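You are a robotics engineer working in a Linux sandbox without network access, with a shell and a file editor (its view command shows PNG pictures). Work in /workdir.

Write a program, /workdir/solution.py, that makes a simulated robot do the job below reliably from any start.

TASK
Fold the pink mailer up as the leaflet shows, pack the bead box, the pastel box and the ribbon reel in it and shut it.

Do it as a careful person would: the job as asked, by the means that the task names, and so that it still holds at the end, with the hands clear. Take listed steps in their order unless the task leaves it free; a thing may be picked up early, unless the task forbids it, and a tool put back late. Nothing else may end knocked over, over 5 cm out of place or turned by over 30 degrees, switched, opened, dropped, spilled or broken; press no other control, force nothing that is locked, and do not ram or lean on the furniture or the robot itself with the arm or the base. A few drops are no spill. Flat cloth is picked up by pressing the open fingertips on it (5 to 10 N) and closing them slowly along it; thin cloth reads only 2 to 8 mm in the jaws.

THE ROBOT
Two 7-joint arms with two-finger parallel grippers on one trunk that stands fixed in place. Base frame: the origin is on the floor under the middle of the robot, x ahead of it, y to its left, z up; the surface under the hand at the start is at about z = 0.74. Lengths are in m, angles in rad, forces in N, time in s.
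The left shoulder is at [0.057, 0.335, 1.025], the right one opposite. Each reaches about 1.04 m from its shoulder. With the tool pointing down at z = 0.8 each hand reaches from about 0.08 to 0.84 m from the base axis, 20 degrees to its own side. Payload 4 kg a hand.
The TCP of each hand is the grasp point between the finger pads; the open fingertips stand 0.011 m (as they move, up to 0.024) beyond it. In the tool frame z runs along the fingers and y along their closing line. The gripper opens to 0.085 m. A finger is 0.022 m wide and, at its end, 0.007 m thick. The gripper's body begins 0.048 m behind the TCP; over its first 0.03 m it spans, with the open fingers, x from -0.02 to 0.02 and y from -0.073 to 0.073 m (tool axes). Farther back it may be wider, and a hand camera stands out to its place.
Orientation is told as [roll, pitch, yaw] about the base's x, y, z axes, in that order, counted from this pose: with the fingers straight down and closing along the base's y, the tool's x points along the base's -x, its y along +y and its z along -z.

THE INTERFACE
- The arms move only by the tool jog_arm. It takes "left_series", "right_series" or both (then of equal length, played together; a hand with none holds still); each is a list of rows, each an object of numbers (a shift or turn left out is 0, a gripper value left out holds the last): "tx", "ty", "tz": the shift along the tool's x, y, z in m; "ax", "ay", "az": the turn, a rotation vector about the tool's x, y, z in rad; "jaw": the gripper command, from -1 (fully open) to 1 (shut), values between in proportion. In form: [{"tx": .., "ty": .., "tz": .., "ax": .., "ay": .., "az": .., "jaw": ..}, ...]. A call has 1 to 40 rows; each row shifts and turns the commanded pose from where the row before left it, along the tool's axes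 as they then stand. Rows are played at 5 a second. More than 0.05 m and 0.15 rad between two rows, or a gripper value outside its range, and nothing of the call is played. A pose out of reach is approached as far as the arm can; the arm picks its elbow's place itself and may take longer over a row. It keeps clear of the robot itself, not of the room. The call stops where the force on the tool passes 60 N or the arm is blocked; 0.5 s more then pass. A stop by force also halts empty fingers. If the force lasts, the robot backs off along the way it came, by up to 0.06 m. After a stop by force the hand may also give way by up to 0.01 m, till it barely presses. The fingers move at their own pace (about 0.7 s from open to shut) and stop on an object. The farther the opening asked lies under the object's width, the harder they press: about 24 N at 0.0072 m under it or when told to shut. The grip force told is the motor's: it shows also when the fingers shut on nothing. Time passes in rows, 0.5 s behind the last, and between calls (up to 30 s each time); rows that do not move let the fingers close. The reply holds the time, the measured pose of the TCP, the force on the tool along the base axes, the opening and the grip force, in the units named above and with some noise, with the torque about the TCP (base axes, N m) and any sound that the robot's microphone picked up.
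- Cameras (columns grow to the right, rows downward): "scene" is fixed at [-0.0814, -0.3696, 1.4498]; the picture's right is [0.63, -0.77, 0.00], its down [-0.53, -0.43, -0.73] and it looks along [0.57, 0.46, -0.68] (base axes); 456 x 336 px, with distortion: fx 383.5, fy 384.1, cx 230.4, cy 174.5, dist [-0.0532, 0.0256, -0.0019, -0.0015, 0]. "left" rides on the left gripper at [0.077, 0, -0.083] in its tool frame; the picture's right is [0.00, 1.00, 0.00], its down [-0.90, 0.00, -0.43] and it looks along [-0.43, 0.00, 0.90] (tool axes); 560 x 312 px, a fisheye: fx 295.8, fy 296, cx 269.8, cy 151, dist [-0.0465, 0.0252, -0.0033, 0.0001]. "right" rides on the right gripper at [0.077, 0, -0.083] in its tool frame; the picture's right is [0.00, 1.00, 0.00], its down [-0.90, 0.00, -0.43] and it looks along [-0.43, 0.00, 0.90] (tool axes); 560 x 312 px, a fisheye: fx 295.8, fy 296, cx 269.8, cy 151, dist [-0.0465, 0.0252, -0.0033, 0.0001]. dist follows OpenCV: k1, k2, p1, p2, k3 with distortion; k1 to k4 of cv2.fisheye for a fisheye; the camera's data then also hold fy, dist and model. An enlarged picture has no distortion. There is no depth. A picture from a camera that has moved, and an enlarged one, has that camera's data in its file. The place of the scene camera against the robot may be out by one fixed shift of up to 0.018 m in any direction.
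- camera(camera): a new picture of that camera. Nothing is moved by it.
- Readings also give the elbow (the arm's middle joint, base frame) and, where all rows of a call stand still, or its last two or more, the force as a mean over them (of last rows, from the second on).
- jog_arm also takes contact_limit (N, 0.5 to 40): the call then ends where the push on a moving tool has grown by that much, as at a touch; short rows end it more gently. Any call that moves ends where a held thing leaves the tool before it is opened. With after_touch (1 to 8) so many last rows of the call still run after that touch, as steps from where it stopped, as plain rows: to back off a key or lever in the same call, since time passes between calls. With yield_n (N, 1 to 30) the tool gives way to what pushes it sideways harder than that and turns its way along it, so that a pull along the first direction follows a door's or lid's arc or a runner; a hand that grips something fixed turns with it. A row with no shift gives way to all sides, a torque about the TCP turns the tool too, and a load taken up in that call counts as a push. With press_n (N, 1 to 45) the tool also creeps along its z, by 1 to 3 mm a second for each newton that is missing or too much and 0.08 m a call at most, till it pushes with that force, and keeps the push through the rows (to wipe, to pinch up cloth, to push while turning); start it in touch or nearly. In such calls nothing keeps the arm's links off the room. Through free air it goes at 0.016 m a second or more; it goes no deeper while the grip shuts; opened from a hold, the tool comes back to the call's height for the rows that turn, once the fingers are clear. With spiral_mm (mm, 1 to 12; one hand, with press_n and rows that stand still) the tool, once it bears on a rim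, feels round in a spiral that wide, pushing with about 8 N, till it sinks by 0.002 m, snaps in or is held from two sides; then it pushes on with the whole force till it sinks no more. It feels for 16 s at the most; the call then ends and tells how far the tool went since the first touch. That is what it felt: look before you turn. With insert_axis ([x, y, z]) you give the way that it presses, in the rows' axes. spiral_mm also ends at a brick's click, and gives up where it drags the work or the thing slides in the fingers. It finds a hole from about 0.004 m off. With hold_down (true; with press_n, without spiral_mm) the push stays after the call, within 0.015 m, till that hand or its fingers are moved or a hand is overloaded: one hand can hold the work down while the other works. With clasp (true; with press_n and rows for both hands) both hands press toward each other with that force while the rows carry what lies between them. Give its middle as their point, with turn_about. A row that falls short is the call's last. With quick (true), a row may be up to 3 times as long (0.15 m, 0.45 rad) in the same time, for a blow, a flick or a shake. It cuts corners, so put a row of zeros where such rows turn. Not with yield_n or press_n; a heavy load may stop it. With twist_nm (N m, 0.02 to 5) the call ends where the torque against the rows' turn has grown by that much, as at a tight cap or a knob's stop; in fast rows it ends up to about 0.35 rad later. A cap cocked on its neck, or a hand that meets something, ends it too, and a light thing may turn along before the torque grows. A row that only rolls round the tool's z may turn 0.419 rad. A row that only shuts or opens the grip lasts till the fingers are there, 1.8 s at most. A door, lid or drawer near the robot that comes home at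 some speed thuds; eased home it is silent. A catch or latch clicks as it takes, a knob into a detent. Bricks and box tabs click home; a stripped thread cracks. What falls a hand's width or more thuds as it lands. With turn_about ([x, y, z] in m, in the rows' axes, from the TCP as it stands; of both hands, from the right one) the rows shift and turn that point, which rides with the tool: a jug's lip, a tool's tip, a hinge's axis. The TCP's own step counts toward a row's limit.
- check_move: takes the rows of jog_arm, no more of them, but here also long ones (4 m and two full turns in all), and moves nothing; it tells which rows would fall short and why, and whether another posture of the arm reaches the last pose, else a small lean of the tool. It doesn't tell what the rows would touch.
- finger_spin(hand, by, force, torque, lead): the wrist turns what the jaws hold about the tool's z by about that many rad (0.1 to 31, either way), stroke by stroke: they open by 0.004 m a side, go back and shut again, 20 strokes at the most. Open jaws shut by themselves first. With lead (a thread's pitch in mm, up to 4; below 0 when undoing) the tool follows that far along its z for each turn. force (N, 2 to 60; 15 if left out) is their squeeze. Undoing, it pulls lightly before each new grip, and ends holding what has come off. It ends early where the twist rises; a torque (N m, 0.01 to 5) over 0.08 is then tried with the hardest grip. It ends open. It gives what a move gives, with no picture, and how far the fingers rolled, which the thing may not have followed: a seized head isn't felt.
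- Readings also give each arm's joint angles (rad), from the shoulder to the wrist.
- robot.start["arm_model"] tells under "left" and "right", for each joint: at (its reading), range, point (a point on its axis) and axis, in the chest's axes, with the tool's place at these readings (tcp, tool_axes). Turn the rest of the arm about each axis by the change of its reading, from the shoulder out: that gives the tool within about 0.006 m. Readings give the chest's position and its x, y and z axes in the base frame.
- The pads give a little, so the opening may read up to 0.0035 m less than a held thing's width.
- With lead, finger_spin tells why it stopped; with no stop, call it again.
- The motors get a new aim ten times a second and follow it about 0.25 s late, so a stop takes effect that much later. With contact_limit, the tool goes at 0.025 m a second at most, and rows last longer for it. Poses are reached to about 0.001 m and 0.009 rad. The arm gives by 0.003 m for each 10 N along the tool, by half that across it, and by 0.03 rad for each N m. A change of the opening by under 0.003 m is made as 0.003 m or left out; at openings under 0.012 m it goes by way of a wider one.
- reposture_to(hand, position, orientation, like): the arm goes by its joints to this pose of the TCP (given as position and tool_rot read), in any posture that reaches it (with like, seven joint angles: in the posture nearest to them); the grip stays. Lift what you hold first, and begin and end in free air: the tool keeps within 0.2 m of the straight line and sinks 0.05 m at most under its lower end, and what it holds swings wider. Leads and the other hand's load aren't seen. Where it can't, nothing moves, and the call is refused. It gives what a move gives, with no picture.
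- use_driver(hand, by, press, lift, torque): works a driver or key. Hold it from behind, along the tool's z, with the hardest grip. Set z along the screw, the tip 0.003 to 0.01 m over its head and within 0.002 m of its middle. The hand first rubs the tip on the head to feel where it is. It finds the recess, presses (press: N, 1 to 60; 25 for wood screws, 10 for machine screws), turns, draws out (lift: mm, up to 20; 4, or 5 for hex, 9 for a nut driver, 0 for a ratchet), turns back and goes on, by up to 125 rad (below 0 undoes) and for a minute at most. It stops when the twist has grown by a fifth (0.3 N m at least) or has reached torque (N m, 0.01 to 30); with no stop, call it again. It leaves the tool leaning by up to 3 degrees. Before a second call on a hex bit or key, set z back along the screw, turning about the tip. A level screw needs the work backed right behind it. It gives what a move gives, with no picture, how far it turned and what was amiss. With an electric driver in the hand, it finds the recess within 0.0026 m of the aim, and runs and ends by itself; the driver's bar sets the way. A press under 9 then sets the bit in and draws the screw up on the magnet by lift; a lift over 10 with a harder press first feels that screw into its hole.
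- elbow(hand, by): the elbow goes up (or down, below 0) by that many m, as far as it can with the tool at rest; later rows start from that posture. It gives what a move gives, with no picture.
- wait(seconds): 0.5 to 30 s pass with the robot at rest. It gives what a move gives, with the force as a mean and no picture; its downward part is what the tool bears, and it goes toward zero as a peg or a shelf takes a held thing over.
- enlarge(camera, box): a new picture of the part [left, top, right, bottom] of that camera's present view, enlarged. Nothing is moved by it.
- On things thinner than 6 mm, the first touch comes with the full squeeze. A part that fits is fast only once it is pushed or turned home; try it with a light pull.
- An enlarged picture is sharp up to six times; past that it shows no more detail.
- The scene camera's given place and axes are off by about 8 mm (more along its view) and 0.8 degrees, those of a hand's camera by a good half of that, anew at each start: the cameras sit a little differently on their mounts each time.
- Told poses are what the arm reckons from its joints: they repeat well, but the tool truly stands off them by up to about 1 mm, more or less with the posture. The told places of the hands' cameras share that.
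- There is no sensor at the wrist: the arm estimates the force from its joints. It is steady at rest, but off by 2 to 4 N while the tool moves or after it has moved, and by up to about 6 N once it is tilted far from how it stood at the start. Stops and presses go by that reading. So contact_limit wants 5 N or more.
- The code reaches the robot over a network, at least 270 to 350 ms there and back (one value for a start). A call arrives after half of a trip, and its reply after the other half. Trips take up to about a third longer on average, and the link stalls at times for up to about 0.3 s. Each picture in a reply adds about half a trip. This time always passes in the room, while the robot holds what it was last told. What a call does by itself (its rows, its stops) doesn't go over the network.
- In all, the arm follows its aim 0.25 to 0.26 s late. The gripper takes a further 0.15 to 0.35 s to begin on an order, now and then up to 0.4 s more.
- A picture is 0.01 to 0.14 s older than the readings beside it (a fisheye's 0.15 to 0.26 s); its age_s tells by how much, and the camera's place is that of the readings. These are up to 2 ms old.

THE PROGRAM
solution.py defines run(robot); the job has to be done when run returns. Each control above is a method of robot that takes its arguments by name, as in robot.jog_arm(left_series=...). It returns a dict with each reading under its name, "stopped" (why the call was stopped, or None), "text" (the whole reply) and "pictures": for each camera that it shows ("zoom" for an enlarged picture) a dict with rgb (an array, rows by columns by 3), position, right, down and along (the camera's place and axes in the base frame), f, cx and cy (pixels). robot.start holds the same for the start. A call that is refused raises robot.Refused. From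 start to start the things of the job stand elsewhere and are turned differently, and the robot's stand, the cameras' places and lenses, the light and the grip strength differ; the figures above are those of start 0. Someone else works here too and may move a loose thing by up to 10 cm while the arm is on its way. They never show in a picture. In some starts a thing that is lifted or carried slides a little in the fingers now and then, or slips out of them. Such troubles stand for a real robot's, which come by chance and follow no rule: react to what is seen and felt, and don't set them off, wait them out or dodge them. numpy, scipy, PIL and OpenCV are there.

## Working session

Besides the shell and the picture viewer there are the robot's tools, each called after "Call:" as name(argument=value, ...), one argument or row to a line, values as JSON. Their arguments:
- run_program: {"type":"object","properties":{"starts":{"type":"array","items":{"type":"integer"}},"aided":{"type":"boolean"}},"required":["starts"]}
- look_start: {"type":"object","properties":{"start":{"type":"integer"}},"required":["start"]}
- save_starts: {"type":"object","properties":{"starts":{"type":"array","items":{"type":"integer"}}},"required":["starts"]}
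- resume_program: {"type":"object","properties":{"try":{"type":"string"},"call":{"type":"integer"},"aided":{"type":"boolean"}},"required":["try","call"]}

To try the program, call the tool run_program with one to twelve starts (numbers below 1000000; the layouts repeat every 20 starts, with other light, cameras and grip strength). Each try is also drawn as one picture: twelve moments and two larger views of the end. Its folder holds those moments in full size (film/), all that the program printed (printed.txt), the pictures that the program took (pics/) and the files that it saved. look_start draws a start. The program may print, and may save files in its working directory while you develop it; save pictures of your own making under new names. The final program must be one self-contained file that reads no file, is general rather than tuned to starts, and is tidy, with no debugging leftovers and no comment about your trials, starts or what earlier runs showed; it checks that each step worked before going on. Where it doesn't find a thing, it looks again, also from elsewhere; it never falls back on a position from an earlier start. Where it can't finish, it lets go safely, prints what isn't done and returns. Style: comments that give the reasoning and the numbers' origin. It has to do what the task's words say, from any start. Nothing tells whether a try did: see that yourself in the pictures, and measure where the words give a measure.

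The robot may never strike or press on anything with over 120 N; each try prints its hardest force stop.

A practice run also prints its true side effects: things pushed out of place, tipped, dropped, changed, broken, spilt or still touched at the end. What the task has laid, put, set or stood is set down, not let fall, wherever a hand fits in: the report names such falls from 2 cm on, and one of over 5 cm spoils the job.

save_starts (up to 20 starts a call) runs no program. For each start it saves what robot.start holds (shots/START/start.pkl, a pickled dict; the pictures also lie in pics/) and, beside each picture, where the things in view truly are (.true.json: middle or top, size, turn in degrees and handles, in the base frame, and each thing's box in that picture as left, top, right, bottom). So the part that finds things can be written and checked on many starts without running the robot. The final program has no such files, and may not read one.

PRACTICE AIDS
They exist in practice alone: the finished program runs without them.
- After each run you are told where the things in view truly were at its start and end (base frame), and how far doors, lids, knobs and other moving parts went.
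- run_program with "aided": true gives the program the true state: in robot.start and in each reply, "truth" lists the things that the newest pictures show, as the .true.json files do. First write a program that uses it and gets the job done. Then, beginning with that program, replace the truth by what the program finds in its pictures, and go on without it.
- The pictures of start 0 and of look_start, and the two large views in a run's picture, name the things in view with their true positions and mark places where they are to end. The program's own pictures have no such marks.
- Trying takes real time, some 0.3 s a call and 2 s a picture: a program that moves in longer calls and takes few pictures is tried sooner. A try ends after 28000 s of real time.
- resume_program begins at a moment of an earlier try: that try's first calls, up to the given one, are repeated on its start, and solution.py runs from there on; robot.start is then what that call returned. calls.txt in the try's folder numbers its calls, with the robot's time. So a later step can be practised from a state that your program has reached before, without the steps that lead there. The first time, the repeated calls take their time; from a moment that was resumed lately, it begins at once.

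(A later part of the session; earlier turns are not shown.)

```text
truly, parts that move: pink mailer left inner wall turns from 90 (shut) to 0 (open) degrees: 0 at the start, -0.1 to 109.8 on the way, 86.4 at the end; pink mailer left wall top turns from 90 (shut) to 0 (open) degrees: 0 at the start, -0.1 to 99.6 on the way, 92.9 at the end; pink mailer left outer wall turns from 90 (shut) to 0 (open) degrees: -0 at the start, -0 to 90.4 on the way, 89.6 at the end; pink mailer left back ear turns from 90 (shut) to 0 (open) degrees: 0 at the start, -36.8 to 155.7 on the way, 89.5 at the end; pink mailer right lid wing turns from 90 (shut) to 0 (open) degrees: 0 at the start, 0 to 162.5 on the way, 95.7 at the end; pink mailer right back ear turns from 90 (shut) to 0 (open) degrees: 0 at the start, -36.8 to 159.5 on the way, 89.5 at the end; pink mailer left front ear turns from 90 (shut) to 0 (open) degrees: -0 at the start, -0.6 to 164.3 on the way, 89.5 at the end; pink mailer left lid wing turns from 90 (shut) to 0 (open) degrees: 0 at the start, 0 to 163 on the way, 95.8 at the end
Trouble with the front wall: a finger came down on something.
The mailer is folded, packed and shut.

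start 403: the program ran to its end; ended at 798 s after 372 calls; force stops 0; side effects: none; picture: runs/051_start403/film.png
truly, at the start (base frame, m): pink mailer middle [0.367, -0.047, 0.741], turned -91.0 degrees; bead box middle [0.429, -0.34, 0.749], turned -127.0 degrees; pink mailer inside top [0.371, -0.047, 0.743], turned -91.0 degrees; pastel box middle [0.508, 0.242, 0.748], turned 124.0 degrees; ribbon reel middle [0.54, -0.253, 0.749], turned -97.0 degrees; pink mailer left back ear middle [0.458, 0.067, 0.741], turned to 0.0 degrees (shut 90.0, open 0.0); pink mailer left wall top middle [0.37, 0.113, 0.741], turned to 0.0 degrees (shut 90.0, open 0.0); pink mailer left inner wall middle [0.371, 0.147, 0.741], turned to 0.0 degrees (shut 90.0, open 0.0); pink mailer left outer wall middle [0.369, 0.078, 0.741], turned to -0.0 degrees (shut 90.0, open 0.0); pink mailer left lid wing middle [0.549, 0.055, 0.741], turned to 0.0 degrees (shut 90.0, open 0.0); pink mailer right inner wall middle [0.363, -0.241, 0.741], turned to 0.0 degrees (shut 90.0, open 0.0); pink mailer right wall top middle [0.364, -0.207, 0.741], turned to 0.0 degrees (shut 90.0, open 0.0); pink mailer back wall middle [0.458, -0.049, 0.741], turned to -0.0 degrees (shut 90.0, open 0.0); pink mailer right back ear middle [0.454, -0.165, 0.741], turned to 0.0 degrees (shut 90.0, open 0.0); pink mailer left front ear middle [0.28, 0.071, 0.741], turned to -0.0 degrees (shut 90.0, open 0.0); pink mailer right outer wall middle [0.365, -0.172, 0.741], turned to -0.0 degrees (shut 90.0, open 0.0)
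truly, at the end (base frame, m): pink mailer right wall top middle [0.462, -0.086, 0.804], turned to 92.4 degrees (shut 90.0, open 0.0); pink mailer left wall top middle [0.462, 0.094, 0.804], turned to 92.0 degrees (shut 90.0, open 0.0); pink mailer right outer wall middle [0.462, -0.089, 0.773], turned to 89.6 degrees (shut 90.0, open 0.0); pink mailer left outer wall middle [0.462, 0.098, 0.773], turned to 89.6 degrees (shut 90.0, open 0.0); pink mailer left front ear middle [0.429, 0.094, 0.772], turned to 89.5 degrees (shut 90.0, open 0.0); pink mailer right inner wall middle [0.462, -0.082, 0.773], turned to 86.9 degrees (shut 90.0, open 0.0); pink mailer right lid wing middle [0.462, -0.075, 0.779], turned to 96.8 degrees (shut 90.0, open 0.0); pink mailer left inner wall middle [0.462, 0.09, 0.773], turned to 87.4 degrees (shut 90.0, open 0.0); pink mailer lid middle [0.462, 0.004, 0.802], turned to 91.1 degrees (shut 90.0, open 0.0); pink mailer front wall middle [0.403, 0.004, 0.773], turned to 89.3 degrees (shut 90.0, open 0.0); pink mailer tuck flap middle [0.406, 0.004, 0.772], turned to 88.5 degrees (shut 90.0, open 0.0); pink mailer back wall middle [0.52, 0.004, 0.773], turned to 91.1 degrees (shut 90.0, open 0.0); mailer leaflet middle [0.777, -0.053, 0.873], turned -92.0 degrees; teal t-shirt middle [0.434, 0.611, 0.763], its own corners (two of the hem, then the upper outer ends) [[0.353, 0.569, 0.742], [0.436, 0.53, 0.755], [0.51, 0.541, 0.751], [0.374, 0.7, 0.741]], the middle of its top edge [0.546, 0.607, 0.754], 24% lying open; owl beak middle [0.596, -0.581, 0.745], turned -55.0 degrees
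truly, parts that move: pink mailer left back ear turns from 90 (shut) to 0 (open) degrees: 0 at the start, -34.1 to 158.2 on the way, 89.5 at the end; pink mailer left wall top turns from 90 (shut) to 0 (open) degrees: 0 at the start, 0 to 99.6 on the way, 92 at the end; pink mailer left inner wall turns from 90 (shut) to 0 (open) degrees: 0 at the start, 0 to 109 on the way, 87.4 at the end; pink mailer left outer wall turns from 90 (shut) to 0 (open) degrees: -0 at the start, -0 to 90.4 on the way, 89.6 at the end; pink mailer left lid wing turns from 90 (shut) to 0 (open) degrees: 0 at the start, 0 to 162.9 on the way, 95.9 at the end; pink mailer right inner wall turns from 90 (shut) to 0 (open) degrees: 0 at the start, 0 to 109.7 on the way, 86.9 at the end; pink mailer right wall top turns from 90 (shut) to 0 (open) degrees: 0 at the start, 0 to 98.8 on the way, 92.4 at the end; pink mailer back wall turns from 90 (shut) to 0 (open) degrees: -0 at the start, -0 to 149.8 on the way, 91.1 at the end
The mailer is folded, packed and shut.

start 404: the program ran to its end; ended at 858 s after 411 calls; force stops 0; side effects: none; picture: runs/051_start404/film.png
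truly, at the start (base frame, m): pink mailer middle [0.444, -0.015, 0.741], turned -67.0 degrees; bead box middle [0.739, -0.185, 0.749], turned -23.0 degrees; pink mailer inside top [0.448, -0.014, 0.743], turned -67.0 degrees; pastel box middle [0.543, 0.345, 0.748], turned -25.0 degrees; ribbon reel middle [0.62, -0.25, 0.749], turned 66.0 degrees; pink mailer left back ear middle [0.48, 0.127, 0.741], turned to 0.0 degrees (shut 90.0, open 0.0); pink mailer left wall top middle [0.381, 0.131, 0.741], turned to 0.0 degrees (shut 90.0, open 0.0); pink mailer left outer wall middle [0.395, 0.099, 0.741], turned to -0.0 degrees (shut 90.0, open 0.0); pink mailer left inner wall middle [0.367, 0.163, 0.741], turned to 0.0 degrees (shut 90.0, open 0.0); pink mailer right inner wall middle [0.521, -0.193, 0.741], turned to 0.0 degrees (shut 90.0, open 0.0); pink mailer right wall top middle [0.508, -0.162, 0.741], turned to 0.0 degrees (shut 90.0, open 0.0); pink mailer left lid wing middle [0.568, 0.153, 0.741], turned to 0.0 degrees (shut 90.0, open 0.0); pink mailer right front ear middle [0.409, -0.157, 0.741], turned to -0.0 degrees (shut 90.0, open 0.0); pink mailer right outer wall middle [0.494, -0.13, 0.741], turned to -0.0 degrees (shut 90.0, open 0.0); pink mailer left front ear middle [0.316, 0.056, 0.741], turned to -0.0 degrees (shut 90.0, open 0.0); pink mailer back wall middle [0.528, 0.021, 0.741], turned to -0.0 degrees (shut 90.0, open 0.0)
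truly, at the end (base frame, m): pink mailer left wall top middle [0.469, 0.096, 0.804], turned to 92.8 degrees (shut 90.0, open 0.0); pink mailer right wall top middle [0.473, -0.085, 0.805], turned to 86.1 degrees (shut 90.0, open 0.0); pink mailer left outer wall middle [0.469, 0.099, 0.773], turned to 89.6 degrees (shut 90.0, open 0.0); pink mailer right outer wall middle [0.473, -0.088, 0.773], turned to 89.6 degrees (shut 90.0, open 0.0); pink mailer left front ear middle [0.436, 0.095, 0.772], turned to 89.5 degrees (shut 90.0, open 0.0); pink mailer right inner wall middle [0.473, -0.081, 0.774], turned to 93.2 degrees (shut 90.0, open 0.0); pink mailer right lid wing middle [0.473, -0.074, 0.78], turned to 96.5 degrees (shut 90.0, open 0.0); pink mailer left inner wall middle [0.469, 0.092, 0.773], turned to 86.5 degrees (shut 90.0, open 0.0); pink mailer lid middle [0.471, 0.006, 0.803], turned to 90.5 degrees (shut 90.0, open 0.0); pink mailer tuck flap middle [0.415, 0.004, 0.773], turned to 89.1 degrees (shut 90.0, open 0.0); pink mailer front wall middle [0.412, 0.004, 0.773], turned to 89.2 degrees (shut 90.0, open 0.0); pink mailer back wall middle [0.529, 0.007, 0.773], turned to 91.1 degrees (shut 90.0, open 0.0); owl wing middle [0.588, -0.465, 0.745], turned -76.0 degrees; owl belly middle [0.548, -0.565, 0.745], turned -114.0 degrees; owl beak middle [0.696, -0.481, 0.745], turned -55.0 degrees
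truly, parts that move: pink mailer left back ear turns from 90 (shut) to 0 (open) degrees: 0 at the start, -28.6 to 158.2 on the way, 89.5 at the end; pink mailer left wall top turns from 90 (shut) to 0 (open) degrees: 0 at the start, 0 to 99.6 on the way, 92.8 at the end; pink mailer left outer wall turns from 90 (shut) to 0 (open) degrees: -0 at the start, -0 to 90.4 on the way, 89.6 at the end; pink mailer left inner wall turns from 90 (shut) to 0 (open) degrees: 0 at the start, 0 to 110.3 on the way, 86.5 at the end; pink mailer right inner wall turns from 90 (shut) to 0 (open) degrees: 0 at the start, 0 to 110 on the way, 93.2 at the end; pink mailer right wall top turns from 90 (shut) to 0 (open) degrees: 0 at the start, 0 to 95.4 on the way, 86.1 at the end; pink mailer left lid wing turns from 90 (shut) to 0 (open) degrees: 0 at the start, 0 to 164.9 on the way, 97.1 at the end; pink mailer right front ear turns from 90 (shut) to 0 (open) degrees: -0 at the start, -0 to 165.1 on the way, 89.5 at the end
The mailer is folded, packed and shut.

start 405: the program ran to its end; ended at 759 s after 357 calls; force stops 0; side effects: none; picture: runs/051_start405/film.png
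truly, at the start (base frame, m): pink mailer middle [0.408, -0.083, 0.741], turned -93.0 degrees; bead box middle [0.591, -0.332, 0.749], turned -98.0 degrees; pink mailer inside top [0.412, -0.083, 0.743], turned -93.0 degrees; pastel box middle [0.553, 0.197, 0.748], turned -132.0 degrees; ribbon reel middle [0.49, -0.357, 0.749], turned 153.0 degrees; pink mailer left outer wall middle [0.415, 0.042, 0.741], turned to -0.0 degrees (shut 90.0, open 0.0); pink mailer right inner wall middle [0.396, -0.276, 0.741], turned to 0.0 degrees (shut 90.0, open 0.0); pink mailer left front ear middle [0.325, 0.039, 0.741], turned to -0.0 degrees (shut 90.0, open 0.0); pink mailer left wall top middle [0.417, 0.077, 0.741], turned to 0.0 degrees (shut 90.0, open 0.0); pink mailer right back ear middle [0.49, -0.204, 0.741], turned to 0.0 degrees (shut 90.0, open 0.0); pink mailer right lid wing middle [0.581, -0.198, 0.741], turned to 0.0 degrees (shut 90.0, open 0.0); pink mailer left inner wall middle [0.419, 0.111, 0.741], turned to 0.0 degrees (shut 90.0, open 0.0); pink mailer right wall top middle [0.398, -0.242, 0.741], turned to 0.0 degrees (shut 90.0, open 0.0); owl wing middle [0.538, -0.615, 0.745], turned -76.0 degrees; pink mailer front wall middle [0.317, -0.077, 0.741], turned to 0.0 degrees (shut 90.0, open 0.0); pink mailer left back ear middle [0.503, 0.028, 0.741], turned to 0.0 degrees (shut 90.0, open 0.0)
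truly, at the end (base frame, m): pink mailer left wall top middle [0.456, 0.048, 0.805], turned to 89.7 degrees (shut 90.0, open 0.0); pink mailer right wall top middle [0.46, -0.132, 0.805], turned to 86.2 degrees (shut 90.0, open 0.0); pink mailer left outer wall middle [0.456, 0.051, 0.773], turned to 89.6 degrees (shut 90.0, open 0.0); pink mailer right outer wall middle [0.46, -0.136, 0.773], turned to 89.6 degrees (shut 90.0, open 0.0); pink mailer left front ear middle [0.423, 0.047, 0.772], turned to 89.5 degrees (shut 90.0, open 0.0); pink mailer left inner wall middle [0.457, 0.044, 0.774], turned to 89.6 degrees (shut 90.0, open 0.0); pink mailer right inner wall middle [0.46, -0.129, 0.774], turned to 93.2 degrees (shut 90.0, open 0.0); pink mailer right lid wing middle [0.46, -0.122, 0.779], turned to 94.6 degrees (shut 90.0, open 0.0); pink mailer lid middle [0.458, -0.042, 0.802], turned to 91.2 degrees (shut 90.0, open 0.0); pink mailer front wall middle [0.399, -0.043, 0.773], turned to 89.2 degrees (shut 90.0, open 0.0); pink mailer tuck flap middle [0.402, -0.043, 0.772], turned to 88.4 degrees (shut 90.0, open 0.0); pink mailer back wall middle [0.516, -0.041, 0.773], turned to 91.1 degrees (shut 90.0, open 0.0); owl wing middle [0.538, -0.615, 0.745], turned -76.0 degrees; teal t-shirt middle [0.484, 0.561, 0.763], its own corners (two of the hem, then the upper outer ends) [[0.403, 0.519, 0.742], [0.486, 0.481, 0.755], [0.56, 0.491, 0.751], [0.423, 0.65, 0.741]], the middle of its top edge [0.595, 0.558, 0.754], 24% lying open
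truly, parts that move: pink mailer left outer wall turns from 90 (shut) to 0 (open) degrees: -0 at the start, -0 to 90.4 on the way, 89.6 at the end; pink mailer right inner wall turns from 90 (shut) to 0 (open) degrees: 0 at the start, 0 to 110.4 on the way, 93.2 at the end; pink mailer left front ear turns from 90 (shut) to 0 (open) degrees: -0 at the start, -7.7 to 165 on the way, 89.5 at the end; pink mailer left wall top turns from 90 (shut) to 0 (open) degrees: 0 at the start, 0 to 99.6 on the way, 89.7 at the end; pink mailer right back ear turns from 90 (shut) to 0 (open) degrees: 0 at the start, -28.4 to 157.2 on the way, 89.5 at the end; pink mailer right lid wing turns from 90 (shut) to 0 (open) degrees: 0 at the start, 0 to 160.7 on the way, 94.6 at the end; pink mailer left inner wall turns from 90 (shut) to 0 (open) degrees: 0 at the start, 0 to 106.2 on the way, 89.6 at the end; pink mailer right wall top turns from 90 (shut) to 0 (open) degrees: 0 at the start, 0 to 94.4 on the way, 86.2 at the end
The mailer is folded, packed and shut.

start 406: the program ran to its end; ended at 662 s after 297 calls; force stops 0; side effects: none; picture: runs/051_start406/film.png
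truly, at the start (base frame, m): pink mailer middle [0.312, -0.087, 0.741], turned -97.0 degrees; bead box middle [0.577, -0.339, 0.749], turned -51.0 degrees; pink mailer inside top [0.316, -0.087, 0.743], turned -97.0 degrees; pastel box middle [0.614, 0.185, 0.748], turned 133.0 degrees; ribbon reel middle [0.435, -0.324, 0.749], turned -86.0 degrees; pink mailer left lid wing middle [0.504, -0.005, 0.741], turned to 0.0 degrees (shut 90.0, open 0.0); pink mailer left back ear middle [0.415, 0.017, 0.741], turned to 0.0 degrees (shut 90.0, open 0.0); pink mailer left inner wall middle [0.337, 0.106, 0.741], turned to 0.0 degrees (shut 90.0, open 0.0); pink mailer left wall top middle [0.332, 0.072, 0.741], turned to 0.0 degrees (shut 90.0, open 0.0); pink mailer lid middle [0.49, -0.109, 0.741], turned to -0.0 degrees (shut 90.0, open 0.0); pink mailer left outer wall middle [0.328, 0.037, 0.741], turned to -0.0 degrees (shut 90.0, open 0.0); pink mailer tuck flap middle [0.574, -0.12, 0.741], turned to -0.0 degrees (shut 90.0, open 0.0); pink mailer back wall middle [0.402, -0.098, 0.741], turned to -0.0 degrees (shut 90.0, open 0.0); mailer leaflet middle [0.776, -0.094, 0.873], turned -88.0 degrees; pink mailer right inner wall middle [0.287, -0.279, 0.741], turned to 0.0 degrees (shut 90.0, open 0.0); pink mailer left front ear middle [0.238, 0.04, 0.741], turned to -0.0 degrees (shut 90.0, open 0.0)
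truly, at the end (base frame, m): pink mailer middle [0.455, -0.011, 0.741], turned -91.0 degrees; bead box middle [0.433, -0.306, 0.767], turned -49.0 degrees; pink mailer inside top [0.459, -0.011, 0.743], turned -91.0 degrees; pastel box middle [0.62, 0.196, 0.748], turned 103.0 degrees; ribbon reel middle [0.441, -0.318, 0.749], turned -82.0 degrees; pink mailer right lid wing middle [0.513, -0.117, 0.863], turned to 1.2 degrees (shut 90.0, open 0.0); pink mailer left lid wing middle [0.516, 0.094, 0.863], turned to 0.1 degrees (shut 90.0, open 0.0); pink mailer right wall top middle [0.454, -0.101, 0.805], turned to 87.6 degrees (shut 90.0, open 0.0); pink mailer left wall top middle [0.456, 0.08, 0.804], turned to 93.5 degrees (shut 90.0, open 0.0); pink mailer right outer wall middle [0.454, -0.104, 0.773], turned to 89.6 degrees (shut 90.0, open 0.0); pink mailer left outer wall middle [0.456, 0.083, 0.773], turned to 89.6 degrees (shut 90.0, open 0.0); pink mailer left front ear middle [0.422, 0.08, 0.772], turned to 89.5 degrees (shut 90.0, open 0.0); pink mailer right inner wall middle [0.454, -0.097, 0.774], turned to 91.8 degrees (shut 90.0, open 0.0); pink mailer left inner wall middle [0.456, 0.076, 0.773], turned to 85.9 degrees (shut 90.0, open 0.0); pink mailer left back ear middle [0.489, 0.079, 0.772], turned to 89.5 degrees (shut 90.0, open 0.0); pink mailer tuck flap middle [0.515, -0.011, 0.947], turned to 1.0 degrees (shut 90.0, open 0.0)
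truly, parts that move: pink mailer left lid wing turns from 90 (shut) to 0 (open) degrees: 0 at the start, 0 to 0.1 on the way, 0.1 at the end; pink mailer left back ear turns from 90 (shut) to 0 (open) degrees: 0 at the start, -36.1 to 157.1 on the way, 89.5 at the end; pink mailer left inner wall turns from 90 (shut) to 0 (open) degrees: 0 at the start, 0 to 98.3 on the way, 85.9 at the end; pink mailer left wall top turns from 90 (shut) to 0 (open) degrees: 0 at the start, 0 to 99.3 on the way, 93.5 at the end; pink mailer lid turns from 90 (shut) to 0 (open) degrees: -0 at the start, -0.1 to 9.7 on the way, 0.3 at the end; pink mailer left outer wall turns from 90 (shut) to 0 (open) degrees: -0 at the start, -0 to 90.4 on the way, 89.6 at the end; pink mailer tuck flap turns from 90 (shut) to 0 (open) degrees: -0 at the start, -0 to 1.2 on the way, 1 at the end; pink mailer back wall turns from 90 (shut) to 0 (open) degrees: -0 at the start, -0 to 150.3 on the way, 89.2 at the end
Trouble with packing the bead box: the right hand has lost its hold.
Trouble with packing the bead box: the mailer does not stay in its place.
Trouble with packing the bead box: the bead box is not square between the fingers.
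Trouble with packing the bead box: the bead box is not square between the fingers.
Trouble with packing the bead box: the bead box is not square between the fingers.
Trouble with packing the bead box: the bead box is not square between the fingers.
Trouble with packing the bead box: the bead box is not square between the fingers.
Giving up: there is no getting on with packing the bead box.
Not done: packing the bead box, packing the pastel box, packing the ribbon reel, the tuck flap and left wing, the right wing, the lid.

start 407: the program ran to its end; ended at 981 s after 455 calls; force stops 0; side effects: none; picture: runs/051_start407/film.png
truly, at the start (base frame, m): pink mailer middle [0.489, 0.045, 0.741], turned -100.0 degrees; bead box middle [0.467, -0.297, 0.749], turned 166.0 degrees; pink mailer inside top [0.493, 0.044, 0.743], turned -100.0 degrees; pastel box middle [0.671, 0.197, 0.748], turned -154.0 degrees; ribbon reel middle [0.592, -0.24, 0.749], turned 47.0 degrees; pink mailer left wall top middle [0.516, 0.202, 0.741], turned to 0.0 degrees (shut 90.0, open 0.0); pink mailer left inner wall middle [0.522, 0.236, 0.741], turned to 0.0 degrees (shut 90.0, open 0.0); pink mailer left outer wall middle [0.51, 0.168, 0.741], turned to -0.0 degrees (shut 90.0, open 0.0); pink mailer left front ear middle [0.421, 0.174, 0.741], turned to -0.0 degrees (shut 90.0, open 0.0); pink mailer left back ear middle [0.596, 0.144, 0.741], turned to 0.0 degrees (shut 90.0, open 0.0); pink mailer right inner wall middle [0.456, -0.147, 0.741], turned to 0.0 degrees (shut 90.0, open 0.0); pink mailer front wall middle [0.4, 0.06, 0.741], turned to 0.0 degrees (shut 90.0, open 0.0); pink mailer right wall top middle [0.462, -0.113, 0.741], turned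 to 0.0 degrees (shut 90.0, open 0.0); pink mailer back wall middle [0.578, 0.03, 0.741], turned to -0.0 degrees (shut 90.0, open 0.0); pink mailer left lid wing middle [0.684, 0.118, 0.741], turned to 0.0 degrees (shut 90.0, open 0.0); pink mailer right outer wall middle [0.468, -0.078, 0.741], turned to -0.0 degrees (shut 90.0, open 0.0)
truly, at the end (base frame, m): pink mailer right wall top middle [0.481, -0.085, 0.805], turned to 90.3 degrees (shut 90.0, open 0.0); pink mailer left wall top middle [0.485, 0.095, 0.804], turned to 92.9 degrees (shut 90.0, open 0.0); pink mailer right outer wall middle [0.481, -0.089, 0.773], turned to 89.6 degrees (shut 90.0, open 0.0); pink mailer left outer wall middle [0.485, 0.098, 0.773], turned to 89.6 degrees (shut 90.0, open 0.0); pink mailer left front ear middle [0.452, 0.096, 0.772], turned to 89.5 degrees (shut 90.0, open 0.0); pink mailer right inner wall middle [0.481, -0.081, 0.773], turned to 89.0 degrees (shut 90.0, open 0.0); pink mailer right lid wing middle [0.482, -0.075, 0.779], turned to 95.4 degrees (shut 90.0, open 0.0); pink mailer left inner wall middle [0.485, 0.091, 0.773], turned to 86.5 degrees (shut 90.0, open 0.0); pink mailer lid middle [0.483, 0.005, 0.802], turned to 91.2 degrees (shut 90.0, open 0.0); pink mailer front wall middle [0.424, 0.006, 0.773], turned to 89.2 degrees (shut 90.0, open 0.0); pink mailer tuck flap middle [0.427, 0.006, 0.772], turned to 88.4 degrees (shut 90.0, open 0.0); pink mailer back wall middle [0.541, 0.004, 0.773], turned to 91.1 degrees (shut 90.0, open 0.0); owl wing middle [0.638, -0.515, 0.745], turned -76.0 degrees
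truly, parts that move: pink mailer left wall top turns from 90 (shut) to 0 (open) degrees: 0 at the start, 0 to 99.7 on the way, 92.9 at the end; pink mailer left inner wall turns from 90 (shut) to 0 (open) degrees: 0 at the start, 0 to 108.5 on the way, 86.5 at the end; pink mailer left outer wall turns from 90 (shut) to 0 (open) degrees: -0 at the start, -0 to 90.4 on the way, 89.6 at the end; pink mailer left front ear turns from 90 (shut) to 0 (open) degrees: -0 at the start, -6.4 to 164.2 on the way, 89.5 at the end; pink mailer left back ear turns from 90 (shut) to 0 (open) degrees: 0 at the start, -30.9 to 155.2 on the way, 89.5 at the end; pink mailer right inner wall turns from 90 (shut) to 0 (open) degrees: 0 at the start, 0 to 109.6 on the way, 89 at the end; pink mailer front wall turns from 90 (shut) to 0 (open) degrees: 0 at the start, 0 to 137.9 on the way, 89.2 at the end; pink mailer right wall top turns from 90 (shut) to 0 (open) degrees: 0 at the start, 0 to 97.6 on the way, 90.3 at the end
Trouble with packing the bead box: the bead box is not square between the fingers.
The mailer is folded, packed and shut.

start 408: the program ran to its end; ended at 809 s after 379 calls; force stops 0; side effects: none; picture: runs/051_start408/film.png
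truly, at the start (base frame, m): pink mailer middle [0.481, -0.072, 0.741], turned -60.0 degrees; bead box middle [0.507, -0.364, 0.749], turned 115.0 degrees; pink mailer inside top [0.484, -0.07, 0.743], turned -60.0 degrees; pastel box middle [0.692, 0.23, 0.748], turned -44.0 degrees; ribbon reel middle [0.629, -0.36, 0.749], turned -29.0 degrees; pink mailer left back ear middle [0.501, 0.073, 0.741], turned to 0.0 degrees (shut 90.0, open 0.0); pink mailer left lid wing middle [0.585, 0.109, 0.741], turned to 0.0 degrees (shut 90.0, open 0.0); pink mailer right inner wall middle [0.577, -0.241, 0.741], turned to 0.0 degrees (shut 90.0, open 0.0); pink mailer right front ear middle [0.461, -0.217, 0.741], turned to -0.0 degrees (shut 90.0, open 0.0); pink mailer back wall middle [0.56, -0.027, 0.741], turned to -0.0 degrees (shut 90.0, open 0.0); pink mailer lid middle [0.637, 0.017, 0.741], turned to -0.0 degrees (shut 90.0, open 0.0); pink mailer left outer wall middle [0.419, 0.036, 0.741], turned to -0.0 degrees (shut 90.0, open 0.0); pink mailer right wall top middle [0.56, -0.211, 0.741], turned to 0.0 degrees (shut 90.0, open 0.0); pink mailer left wall top middle [0.402, 0.066, 0.741], turned to 0.0 degrees (shut 90.0, open 0.0); pink mailer left inner wall middle [0.384, 0.096, 0.741], turned to 0.0 degrees (shut 90.0, open 0.0); pink mailer right outer wall middle [0.543, -0.181, 0.741], turned to -0.0 degrees (shut 90.0, open 0.0)
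truly, at the end (base frame, m): pink mailer right wall top middle [0.468, -0.106, 0.804], turned to 92.0 degrees (shut 90.0, open 0.0); pink mailer left wall top middle [0.471, 0.074, 0.805], turned to 88.2 degrees (shut 90.0, open 0.0); pink mailer right outer wall middle [0.468, -0.11, 0.773], turned to 89.6 degrees (shut 90.0, open 0.0); pink mailer left outer wall middle [0.471, 0.077, 0.773], turned to 89.6 degrees (shut 90.0, open 0.0); pink mailer left front ear middle [0.437, 0.074, 0.772], turned to 89.5 degrees (shut 90.0, open 0.0); pink mailer right lid wing middle [0.468, -0.096, 0.78], turned to 96.2 degrees (shut 90.0, open 0.0); pink mailer right inner wall middle [0.468, -0.102, 0.773], turned to 87.4 degrees (shut 90.0, open 0.0); pink mailer left lid wing middle [0.471, 0.064, 0.78], turned to 94.9 degrees (shut 90.0, open 0.0); pink mailer left inner wall middle [0.47, 0.07, 0.774], turned to 91.1 degrees (shut 90.0, open 0.0); pink mailer lid middle [0.47, -0.016, 0.803], turned to 90.0 degrees (shut 90.0, open 0.0); pink mailer tuck flap middle [0.413, -0.015, 0.774], turned to 89.7 degrees (shut 90.0, open 0.0); pink mailer front wall middle [0.41, -0.015, 0.773], turned to 89.2 degrees (shut 90.0, open 0.0); pink mailer back wall middle [0.528, -0.017, 0.773], turned to 91.1 degrees (shut 90.0, open 0.0); teal t-shirt middle [0.534, 0.561, 0.763], its own corners (two of the hem, then the upper outer ends) [[0.453, 0.519, 0.742], [0.536, 0.48, 0.755], [0.61, 0.491, 0.751], [0.474, 0.65, 0.741]], the middle of its top edge [0.646, 0.557, 0.754], 24% lying open; mailer leaflet middle [0.878, -0.173, 0.873], turned -91.0 degrees
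truly, parts that move: pink mailer left back ear turns from 90 (shut) to 0 (open) degrees: 0 at the start, -31 to 157.2 on the way, 89.5 at the end; pink mailer left lid wing turns from 90 (shut) to 0 (open) degrees: 0 at the start, 0 to 161.5 on the way, 94.9 at the end; pink mailer right inner wall turns from 90 (shut) to 0 (open) degrees: 0 at the start, 0 to 103.1 on the way, 87.4 at the end; pink mailer right front ear turns from 90 (shut) to 0 (open) degrees: -0 at the start, -6.5 to 163.5 on the way, 89.5 at the end; pink mailer back wall turns from 90 (shut) to 0 (open) degrees: -0 at the start, -0 to 149 on the way, 91.1 at the end; pink mailer lid turns from 90 (shut) to 0 (open) degrees: -0 at the start, -3.6 to 90 on the way, 90 at the end; pink mailer left outer wall turns from 90 (shut) to 0 (open) degrees: -0 at the start, -0 to 90.4 on the way, 89.6 at the end; pink mailer right wall top turns from 90 (shut) to 0 (open) degrees: 0 at the start, 0 to 98.5 on the way, 92 at the end
The mailer is folded, packed and shut.

start 409: the program ran to its end; ended at 886 s after 409 calls; force stops 0; side effects: none; picture: runs/051_start409/film.png
truly, at the start (base frame, m): pink mailer middle [0.453, 0.079, 0.741], turned 27.0 degrees; bead box middle [0.272, -0.222, 0.749], turned 44.0 degrees; pink mailer inside top [0.451, 0.083, 0.743], turned 27.0 degrees; pastel box middle [0.59, 0.285, 0.748], turned 124.0 degrees; ribbon reel middle [0.504, -0.208, 0.749], turned -17.0 degrees; pink mailer right back ear middle [0.516, 0.212, 0.741], turned to 0.0 degrees (shut 90.0, open 0.0); pink mailer right lid wing middle [0.465, 0.288, 0.741], turned to 0.0 degrees (shut 90.0, open 0.0); pink mailer right outer wall middle [0.564, 0.136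, 0.741], turned to -0.0 degrees (shut 90.0, open 0.0); pink mailer right wall top middle [0.595, 0.152, 0.741], turned to 0.0 degrees (shut 90.0, open 0.0); pink mailer right inner wall middle [0.626, 0.168, 0.741], turned to 0.0 degrees (shut 90.0, open 0.0); pink mailer back wall middle [0.411, 0.16, 0.741], turned to -0.0 degrees (shut 90.0, open 0.0); pink mailer lid middle [0.371, 0.239, 0.741], turned to -0.0 degrees (shut 90.0, open 0.0); pink mailer left front ear middle [0.39, -0.053, 0.741], turned to -0.0 degrees (shut 90.0, open 0.0); pink mailer front wall middle [0.494, -0.001, 0.741], turned to 0.0 degrees (shut 90.0, open 0.0); pink mailer tuck flap middle [0.332, 0.315, 0.741], turned to -0.0 degrees (shut 90.0, open 0.0); pink mailer right front ear middle [0.597, 0.053, 0.741], turned to -0.0 degrees (shut 90.0, open 0.0)
truly, at the end (base frame, m): pink mailer left wall top middle [0.466, 0.095, 0.804], turned to 91.9 degrees (shut 90.0, open 0.0); pink mailer right wall top middle [0.465, -0.086, 0.805], turned to 87.6 degrees (shut 90.0, open 0.0); pink mailer left outer wall middle [0.467, 0.098, 0.773], turned to 89.6 degrees (shut 90.0, open 0.0); pink mailer right outer wall middle [0.465, -0.089, 0.773], turned to 89.6 degrees (shut 90.0, open 0.0); pink mailer left front ear middle [0.433, 0.095, 0.772], turned to 89.5 degrees (shut 90.0, open 0.0); pink mailer right inner wall middle [0.466, -0.082, 0.774], turned to 91.8 degrees (shut 90.0, open 0.0); pink mailer left inner wall middle [0.466, 0.091, 0.773], turned to 87.5 degrees (shut 90.0, open 0.0); pink mailer right lid wing middle [0.466, -0.075, 0.779], turned to 96.5 degrees (shut 90.0, open 0.0); pink mailer lid middle [0.466, 0.004, 0.802], turned to 91.0 degrees (shut 90.0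, open 0.0); pink mailer tuck flap middle [0.41, 0.005, 0.772], turned to 88.6 degrees (shut 90.0, open 0.0); pink mailer front wall middle [0.407, 0.005, 0.773], turned to 89.2 degrees (shut 90.0, open 0.0); pink mailer back wall middle [0.524, 0.004, 0.773], turned to 91.1 degrees (shut 90.0, open 0.0); owl wing middle [0.488, -0.515, 0.745], turned -76.0 degrees; mailer leaflet middle [0.775, 0.016, 0.873], turned -88.0 degrees; owl belly middle [0.448, -0.615, 0.745], turned -114.0 degrees
truly, parts that move: pink mailer right back ear turns from 90 (shut) to 0 (open) degrees: 0 at the start, -40.6 to 158.2 on the way, 89.5 at the end; pink mailer right lid wing turns from 90 (shut) to 0 (open) degrees: 0 at the start, 0 to 164 on the way, 96.5 at the end; pink mailer right outer wall turns from 90 (shut) to 0 (open) degrees: -0 at the start, -0.1 to 90.4 on the way, 89.6 at the end; pink mailer right wall top turns from 90 (shut) to 0 (open) degrees: 0 at the start, 0 to 98.9 on the way, 87.6 at the end; pink mailer right inner wall turns from 90 (shut) to 0 (open) degrees: 0 at the start, 0 to 109.4 on the way, 91.8 at the end; pink mailer back wall turns from 90 (shut) to 0 (open) degrees: -0 at the start, -0 to 151.4 on the way, 91.1 at the end; pink mailer lid turns from 90 (shut) to 0 (open) degrees: -0 at the start, -4 to 91 on the way, 91 at the end; pink mailer left front ear turns from 90 (shut) to 0 (open) degrees: -0 at the start, -9 to 164.2 on the way, 89.5 at the end
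Trouble with packing the bead box: the right hand has lost its hold.
The mailer is folded, packed and shut.

start 410: the program ran to its end; ended at 782 s after 373 calls; force stops 0; side effects: none; picture: runs/051_start410/film.png
truly, at the start (base frame, m): pink mailer middle [0.412, 0.011, 0.741], turned -141.0 degrees; bead box middle [0.519, -0.351, 0.749], turned -100.0 degrees; pink mailer inside top [0.415, 0.008, 0.743], turned -141.0 degrees; pastel box middle [0.454, 0.259, 0.748], turned 110.0 degrees; ribbon reel middle [0.342, -0.234, 0.749], turned -81.0 degrees; pink mailer tuck flap middle [0.579, -0.194, 0.741], turned to -0.0 degrees (shut 90.0, open 0.0); pink mailer right lid wing middle [0.444, -0.195, 0.741], turned to 0.0 degrees (shut 90.0, open 0.0); pink mailer left wall top middle [0.536, 0.112, 0.741], turned to 0.0 degrees (shut 90.0, open 0.0); pink mailer left inner wall middle [0.563, 0.134, 0.741], turned to 0.0 degrees (shut 90.0, open 0.0); pink mailer left outer wall middle [0.509, 0.09, 0.741], turned to -0.0 degrees (shut 90.0, open 0.0); pink mailer left front ear middle [0.446, 0.154, 0.741], turned to -0.0 degrees (shut 90.0, open 0.0); pink mailer lid middle [0.525, -0.128, 0.741], turned to -0.0 degrees (shut 90.0, open 0.0); pink mailer left back ear middle [0.559, 0.016, 0.741], turned to 0.0 degrees (shut 90.0, open 0.0); mailer leaflet middle [0.755, 0.013, 0.873], turned -85.0 degrees; pink mailer right back ear middle [0.378, -0.131, 0.741], turned to 0.0 degrees (shut 90.0, open 0.0); pink mailer front wall middle [0.355, 0.081, 0.741], turned to 0.0 degrees (shut 90.0, open 0.0)
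truly, at the end (base frame, m): pink mailer right wall top middle [0.457, -0.064, 0.804], turned to 92.2 degrees (shut 90.0, open 0.0); pink mailer left wall top middle [0.459, 0.117, 0.804], turned to 91.7 degrees (shut 90.0, open 0.0); pink mailer right outer wall middle [0.456, -0.067, 0.773], turned to 89.6 degrees (shut 90.0, open 0.0); pink mailer left outer wall middle [0.459, 0.12, 0.773], turned to 89.6 degrees (shut 90.0, open 0.0); pink mailer left front ear middle [0.426, 0.117, 0.772], turned to 89.5 degrees (shut 90.0, open 0.0); pink mailer right inner wall middle [0.457, -0.06, 0.773], turned to 87.2 degrees (shut 90.0, open 0.0); pink mailer right lid wing middle [0.457, -0.053, 0.779], turned to 95.6 degrees (shut 90.0, open 0.0); pink mailer left lid wing middle [0.46, 0.107, 0.779], turned to 94.1 degrees (shut 90.0, open 0.0); pink mailer left inner wall middle [0.459, 0.113, 0.773], turned to 87.6 degrees (shut 90.0, open 0.0); pink mailer lid middle [0.458, 0.027, 0.802], turned to 91.0 degrees (shut 90.0, open 0.0); pink mailer front wall middle [0.398, 0.027, 0.773], turned to 89.2 degrees (shut 90.0, open 0.0); pink mailer tuck flap middle [0.401, 0.027, 0.772], turned to 88.6 degrees (shut 90.0, open 0.0); pink mailer back wall middle [0.516, 0.026, 0.773], turned to 91.2 degrees (shut 90.0, open 0.0); mailer leaflet middle [0.755, 0.013, 0.873], turned -85.0 degrees; teal t-shirt middle [0.434, 0.611, 0.763], its own corners (two of the hem, then the upper outer ends) [[0.353, 0.569, 0.742], [0.436, 0.53, 0.755], [0.51, 0.541, 0.751], [0.374, 0.7, 0.741]], the middle of its top edge [0.546, 0.607, 0.754], 24% lying open; owl wing middle [0.488, -0.565, 0.745], turned -76.0 degrees
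truly, parts that move: pink mailer tuck flap turns from 90 (shut) to 0 (open) degrees: -0 at the start, -1.3 to 110.9 on the way, 88.6 at the end; pink mailer right lid wing turns from 90 (shut) to 0 (open) degrees: 0 at the start, 0 to 162.7 on the way, 95.6 at the end; pink mailer left wall top turns from 90 (shut) to 0 (open) degrees: 0 at the start, 0 to 99.7 on the way, 91.7 at the end; pink mailer left inner wall turns from 90 (shut) to 0 (open) degrees: 0 at the start, 0 to 109.8 on the way, 87.6 at the end; pink mailer left outer wall turns from 90 (shut) to 0 (open) degrees: -0 at the start, -0 to 90.4 on the way, 89.6 at the end; pink mailer left front ear turns from 90 (shut) to 0 (open) degrees: -0 at the start, -6.8 to 164.1 on the way, 89.5 at the end; pink mailer lid turns from 90 (shut) to 0 (open) degrees: -0 at the start, -3.7 to 91 on the way, 91 at the end; pink mailer left back ear turns from 90 (shut) to 0 (open) degrees: 0 at the start, -35.5 to 158 on the way, 89.5 at the end
The mailer is folded, packed and shut.

start 411: the program ran to its end; ended at 778 s after 385 calls; force stops 0; side effects: none; picture: runs/051_start411/film.png
truly, at the start (base frame, m): pink mailer middle [0.406, 0.041, 0.741], turned -82.0 degrees; bead box middle [0.427, -0.313, 0.749], turned 42.0 degrees; pink mailer inside top [0.41, 0.042, 0.743], turned -82.0 degrees; pastel box middle [0.556, 0.335, 0.748], turned -3.0 degrees; ribbon reel middle [0.59, -0.267, 0.749], turned 51.0 degrees; pink mailer left back ear middle [0.479, 0.168, 0.741], turned to 0.0 degrees (shut 90.0, open 0.0); pink mailer right inner wall middle [0.431, -0.151, 0.741], turned to 0.0 degrees (shut 90.0, open 0.0); pink mailer left outer wall middle [0.389,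 0.165, 0.741], turned to -0.0 degrees (shut 90.0, open 0.0); pink mailer back wall middle [0.495, 0.053, 0.741], turned to -0.0 degrees (shut 90.0, open 0.0); pink mailer right wall top middle [0.427, -0.117, 0.741], turned to 0.0 degrees (shut 90.0, open 0.0); pink mailer left wall top middle [0.384, 0.199, 0.741], turned to 0.0 degrees (shut 90.0, open 0.0); pink mailer right back ear middle [0.509, -0.062, 0.741], turned to 0.0 degrees (shut 90.0, open 0.0); pink mailer right outer wall middle [0.422, -0.083, 0.741], turned to -0.0 degrees (shut 90.0, open 0.0); pink mailer left inner wall middle [0.38, 0.233, 0.741], turned to 0.0 degrees (shut 90.0, open 0.0); pink mailer left lid wing middle [0.57, 0.169, 0.741], turned to 0.0 degrees (shut 90.0, open 0.0); pink mailer left front ear middle [0.302, 0.144, 0.741], turned to -0.0 degrees (shut 90.0, open 0.0)
truly, at the end (base frame, m): pink mailer right wall top middle [0.459, -0.084, 0.804], turned to 91.8 degrees (shut 90.0, open 0.0); pink mailer left wall top middle [0.465, 0.096, 0.804], turned to 92.8 degrees (shut 90.0, open 0.0); pink mailer right outer wall middle [0.459, -0.087, 0.773], turned to 89.6 degrees (shut 90.0, open 0.0); pink mailer left outer wall middle [0.465, 0.1, 0.773], turned to 89.6 degrees (shut 90.0, open 0.0); pink mailer left front ear middle [0.431, 0.097, 0.772], turned to 89.5 degrees (shut 90.0, open 0.0); pink mailer right inner wall middle [0.459, -0.08, 0.773], turned to 87.6 degrees (shut 90.0, open 0.0); pink mailer right lid wing middle [0.46, -0.073, 0.779], turned to 97.4 degrees (shut 90.0, open 0.0); pink mailer left inner wall middle [0.464, 0.093, 0.773], turned to 86.5 degrees (shut 90.0, open 0.0); pink mailer lid middle [0.462, 0.006, 0.802], turned to 91.1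 degrees (shut 90.0, open 0.0); pink mailer front wall middle [0.403, 0.008, 0.773], turned to 89.2 degrees (shut 90.0, open 0.0); pink mailer tuck flap middle [0.406, 0.008, 0.772], turned to 88.5 degrees (shut 90.0, open 0.0); pink mailer back wall middle [0.52, 0.005, 0.773], turned to 91.2 degrees (shut 90.0, open 0.0); owl wing middle [0.538, -0.515, 0.745], turned -76.0 degrees; owl beak middle [0.646, -0.531, 0.745], turned -55.0 degrees; mailer leaflet middle [0.824, -0.039, 0.873], turned -93.0 degrees
truly, parts that move: pink mailer left back ear turns from 90 (shut) to 0 (open) degrees: 0 at the start, -43.5 to 158.8 on the way, 89.5 at the end; pink mailer right inner wall turns from 90 (shut) to 0 (open) degrees: 0 at the start, 0 to 110.3 on the way, 87.6 at the end; pink mailer left outer wall turns from 90 (shut) to 0 (open) degrees: -0 at the start, -0 to 90.4 on the way, 89.6 at the end; pink mailer back wall turns from 90 (shut) to 0 (open) degrees: -0 at the start, -0 to 152.3 on the way, 91.2 at the end; pink mailer right wall top turns from 90 (shut) to 0 (open) degrees: 0 at the start, 0 to 99.1 on the way, 91.8 at the end; pink mailer left wall top turns from 90 (shut) to 0 (open) degrees: 0 at the start, 0 to 99.6 on the way, 92.8 at the end; pink mailer right back ear turns from 90 (shut) to 0 (open) degrees: 0 at the start, -43.5 to 159.8 on the way, 89.5 at the end; pink mailer right outer wall turns from 90 (shut) to 0 (open) degrees: -0 at the start, -0.1 to 90.4 on the way, 89.6 at the end
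Trouble with packing the pastel box: the pastel box is not square between the fingers.
The mailer is folded, packed and shut.
```

View /workdir/runs/051_start406/film.png

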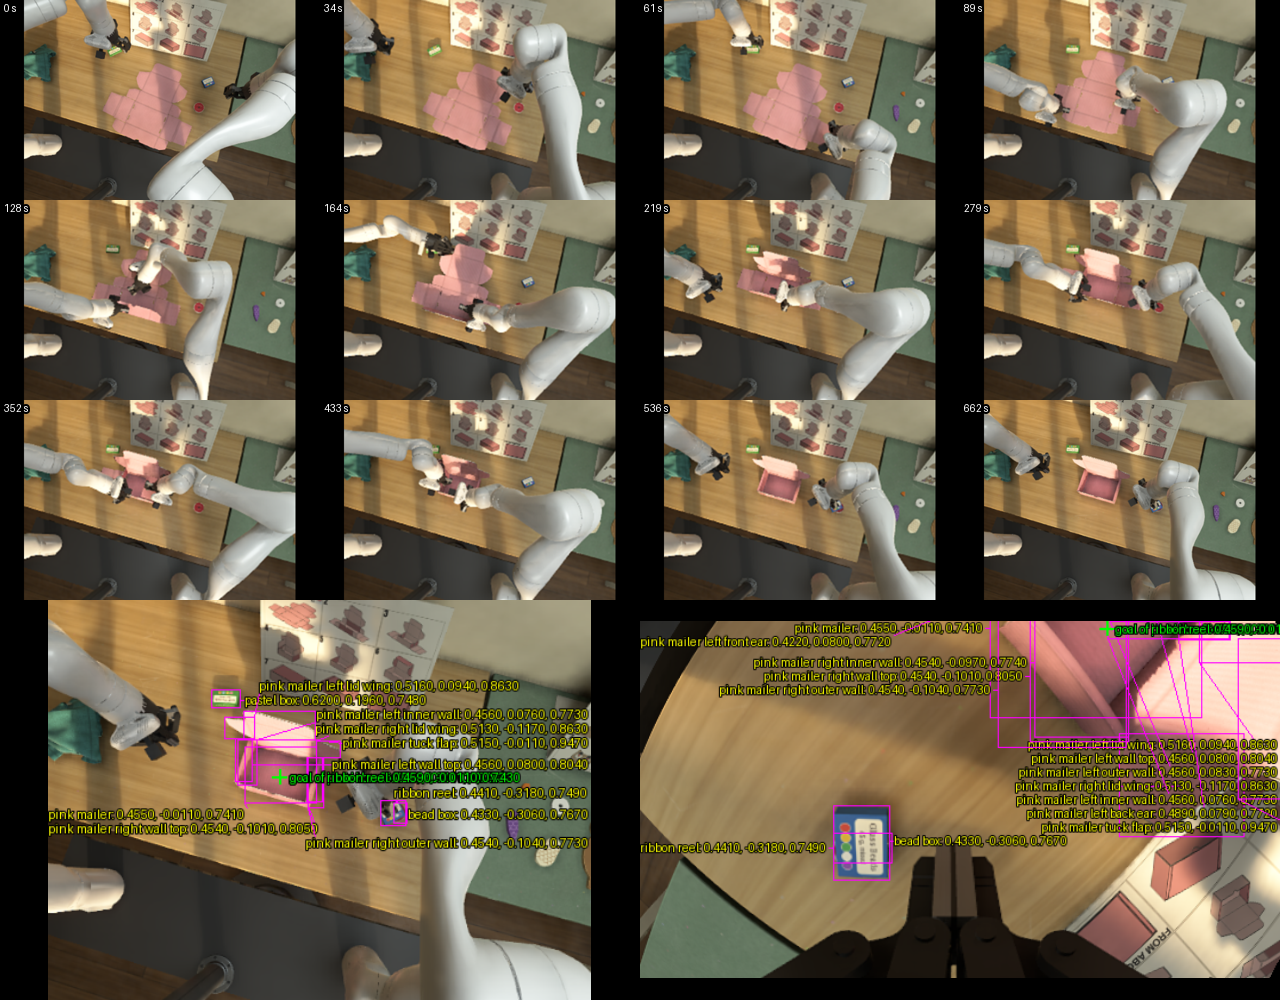

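```bash
cd /workdir && ls runs/051_start406 runs/051_start406/pics | head -120; tail -n 110 runs/051_start406/calls.txt | cut -c1-220
```

```text
runs/051_start406:
calls.txt
film
film.png
pics
printed.txt
solution.py

runs/051_start406/pics:
000_left.json
000_left.png
000_right.json
000_right.png
000_scene.json
000_scene.png
005_left.json
005_left.png
006_right.json
006_right.png
009_left.json
009_left.png
010_right.json
010_right.png
012_left.json
012_left.png
013_right.json
013_right.png
018_right.json
018_right.png
022_left.json
022_left.png
039_right.json
039_right.png
050_right.json
050_right.png
072_right.json
072_right.png
111_right.json
111_right.png
119_right.json
119_right.png
134_right.json
134_right.png
136_right.json
136_right.png
138_left.json
138_left.png
152_left.json
152_left.png
155_left.json
155_left.png
189_left.json
189_left.png
192_right.json
192_right.png
222_right.json
222_right.png
226_right.json
226_right.png
236_right.json
236_right.png
240_right.json
240_right.png
247_left.json
247_left.png
250_left.json
250_left.png
253_left.json
253_left.png
256_left.json
256_left.png
260_left.json
260_left.png
262_left.json
262_left.png
264_left.json
264_left.png
266_left.json
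266_left.png
269_left.json
269_left.png
274_right.json
274_right.png
277_right.json
277_right.png
281_right.json
281_right.png
289_right.json
289_right.png
293_right.json
293_right.png
296_right.json
296_right.png
304_right.json
304_right.png
307_right.json
307_right.png
316_right.json
316_right.png
319_right.json
319_right.png
328_right.json
328_right.png
331_right.json
331_right.png
339_right.json
339_right.png
188 457.1 s camera
189 459.4 s jog_arm
190 461.4 s jog_arm
191 462.8 s jog_arm
192 463.8 s jog_arm
193 464.8 s jog_arm
194 467.8 s jog_arm
195 470.9 s jog_arm
196 474.2 s jog_arm
197 476.4 s jog_arm
198 476.7 s camera
199 479.9 s jog_arm
200 483.3 s jog_arm
201 483.6 s camera
202 485.9 s jog_arm
203 487.9 s jog_arm
204 489.8 s jog_arm
205 491.6 s jog_arm
206 493.8 s jog_arm
207 494.8 s jog_arm
208 495.1 s camera
209 496.5 s jog_arm
210 498.2 s jog_arm
211 498.5 s camera
212 501.0 s jog_arm
213 502.0 s jog_arm
214 502.4 s camera
215 503.8 s jog_arm
216 505.4 s jog_arm
217 505.7 s camera
218 508.1 s jog_arm
219 509.1 s jog_arm
220 509.4 s camera
221 510.8 s jog_arm
222 511.1 s camera
223 512.5 s jog_arm
224 512.8 s camera
225 514.2 s jog_arm
226 514.5 s camera
227 515.9 s jog_arm
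228 517.5 s jog_arm
229 517.8 s camera
230 520.4 s jog_arm
231 523.5 s jog_arm
232 526.0 s jog_arm
233 528.2 s jog_arm
234 528.5 s camera
235 531.5 s jog_arm
236 533.5 s jog_arm
237 533.9 s camera
238 535.9 s jog_arm
239 539.8 s jog_arm
240 540.1 s camera
241 545.1 s jog_arm
242 547.2 s jog_arm
243 549.3 s jog_arm
244 552.5 s jog_arm
245 555.5 s jog_arm
246 557.2 s jog_arm
247 559.4 s jog_arm
248 559.7 s camera
249 562.8 s jog_arm
250 564.9 s jog_arm
251 565.2 s camera
252 567.2 s jog_arm
253 570.9 s jog_arm
254 571.2 s camera
255 575.3 s jog_arm
256 577.3 s jog_arm
257 578.7 s jog_arm
258 581.7 s jog_arm
259 584.7 s jog_arm
260 586.3 s jog_arm
261 588.5 s jog_arm
262 588.9 s camera
263 592.1 s jog_arm
264 594.1 s jog_arm
265 594.4 s camera
266 596.9 s jog_arm
267 598.9 s jog_arm
268 600.3 s jog_arm
269 603.3 s jog_arm
270 606.3 s jog_arm
271 608.3 s jog_arm
272 611.3 s jog_arm
273 611.6 s camera
274 615.7 s jog_arm
275 617.7 s jog_arm
276 618.0 s camera
277 620.3 s jog_arm
278 622.5 s jog_arm
279 623.9 s jog_arm
280 626.9 s jog_arm
281 629.9 s jog_arm
282 631.9 s jog_arm
283 634.2 s jog_arm
284 634.5 s camera
285 637.6 s jog_arm
286 639.6 s jog_arm
287 639.9 s camera
288 642.2 s jog_arm
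289 644.2 s jog_arm
290 645.6 s jog_arm
291 648.6 s jog_arm
292 651.6 s jog_arm
293 653.6 s jog_arm
294 655.8 s jog_arm
295 656.2 s camera
296 659.9 s jog_arm
297 662.3 s jog_arm
```

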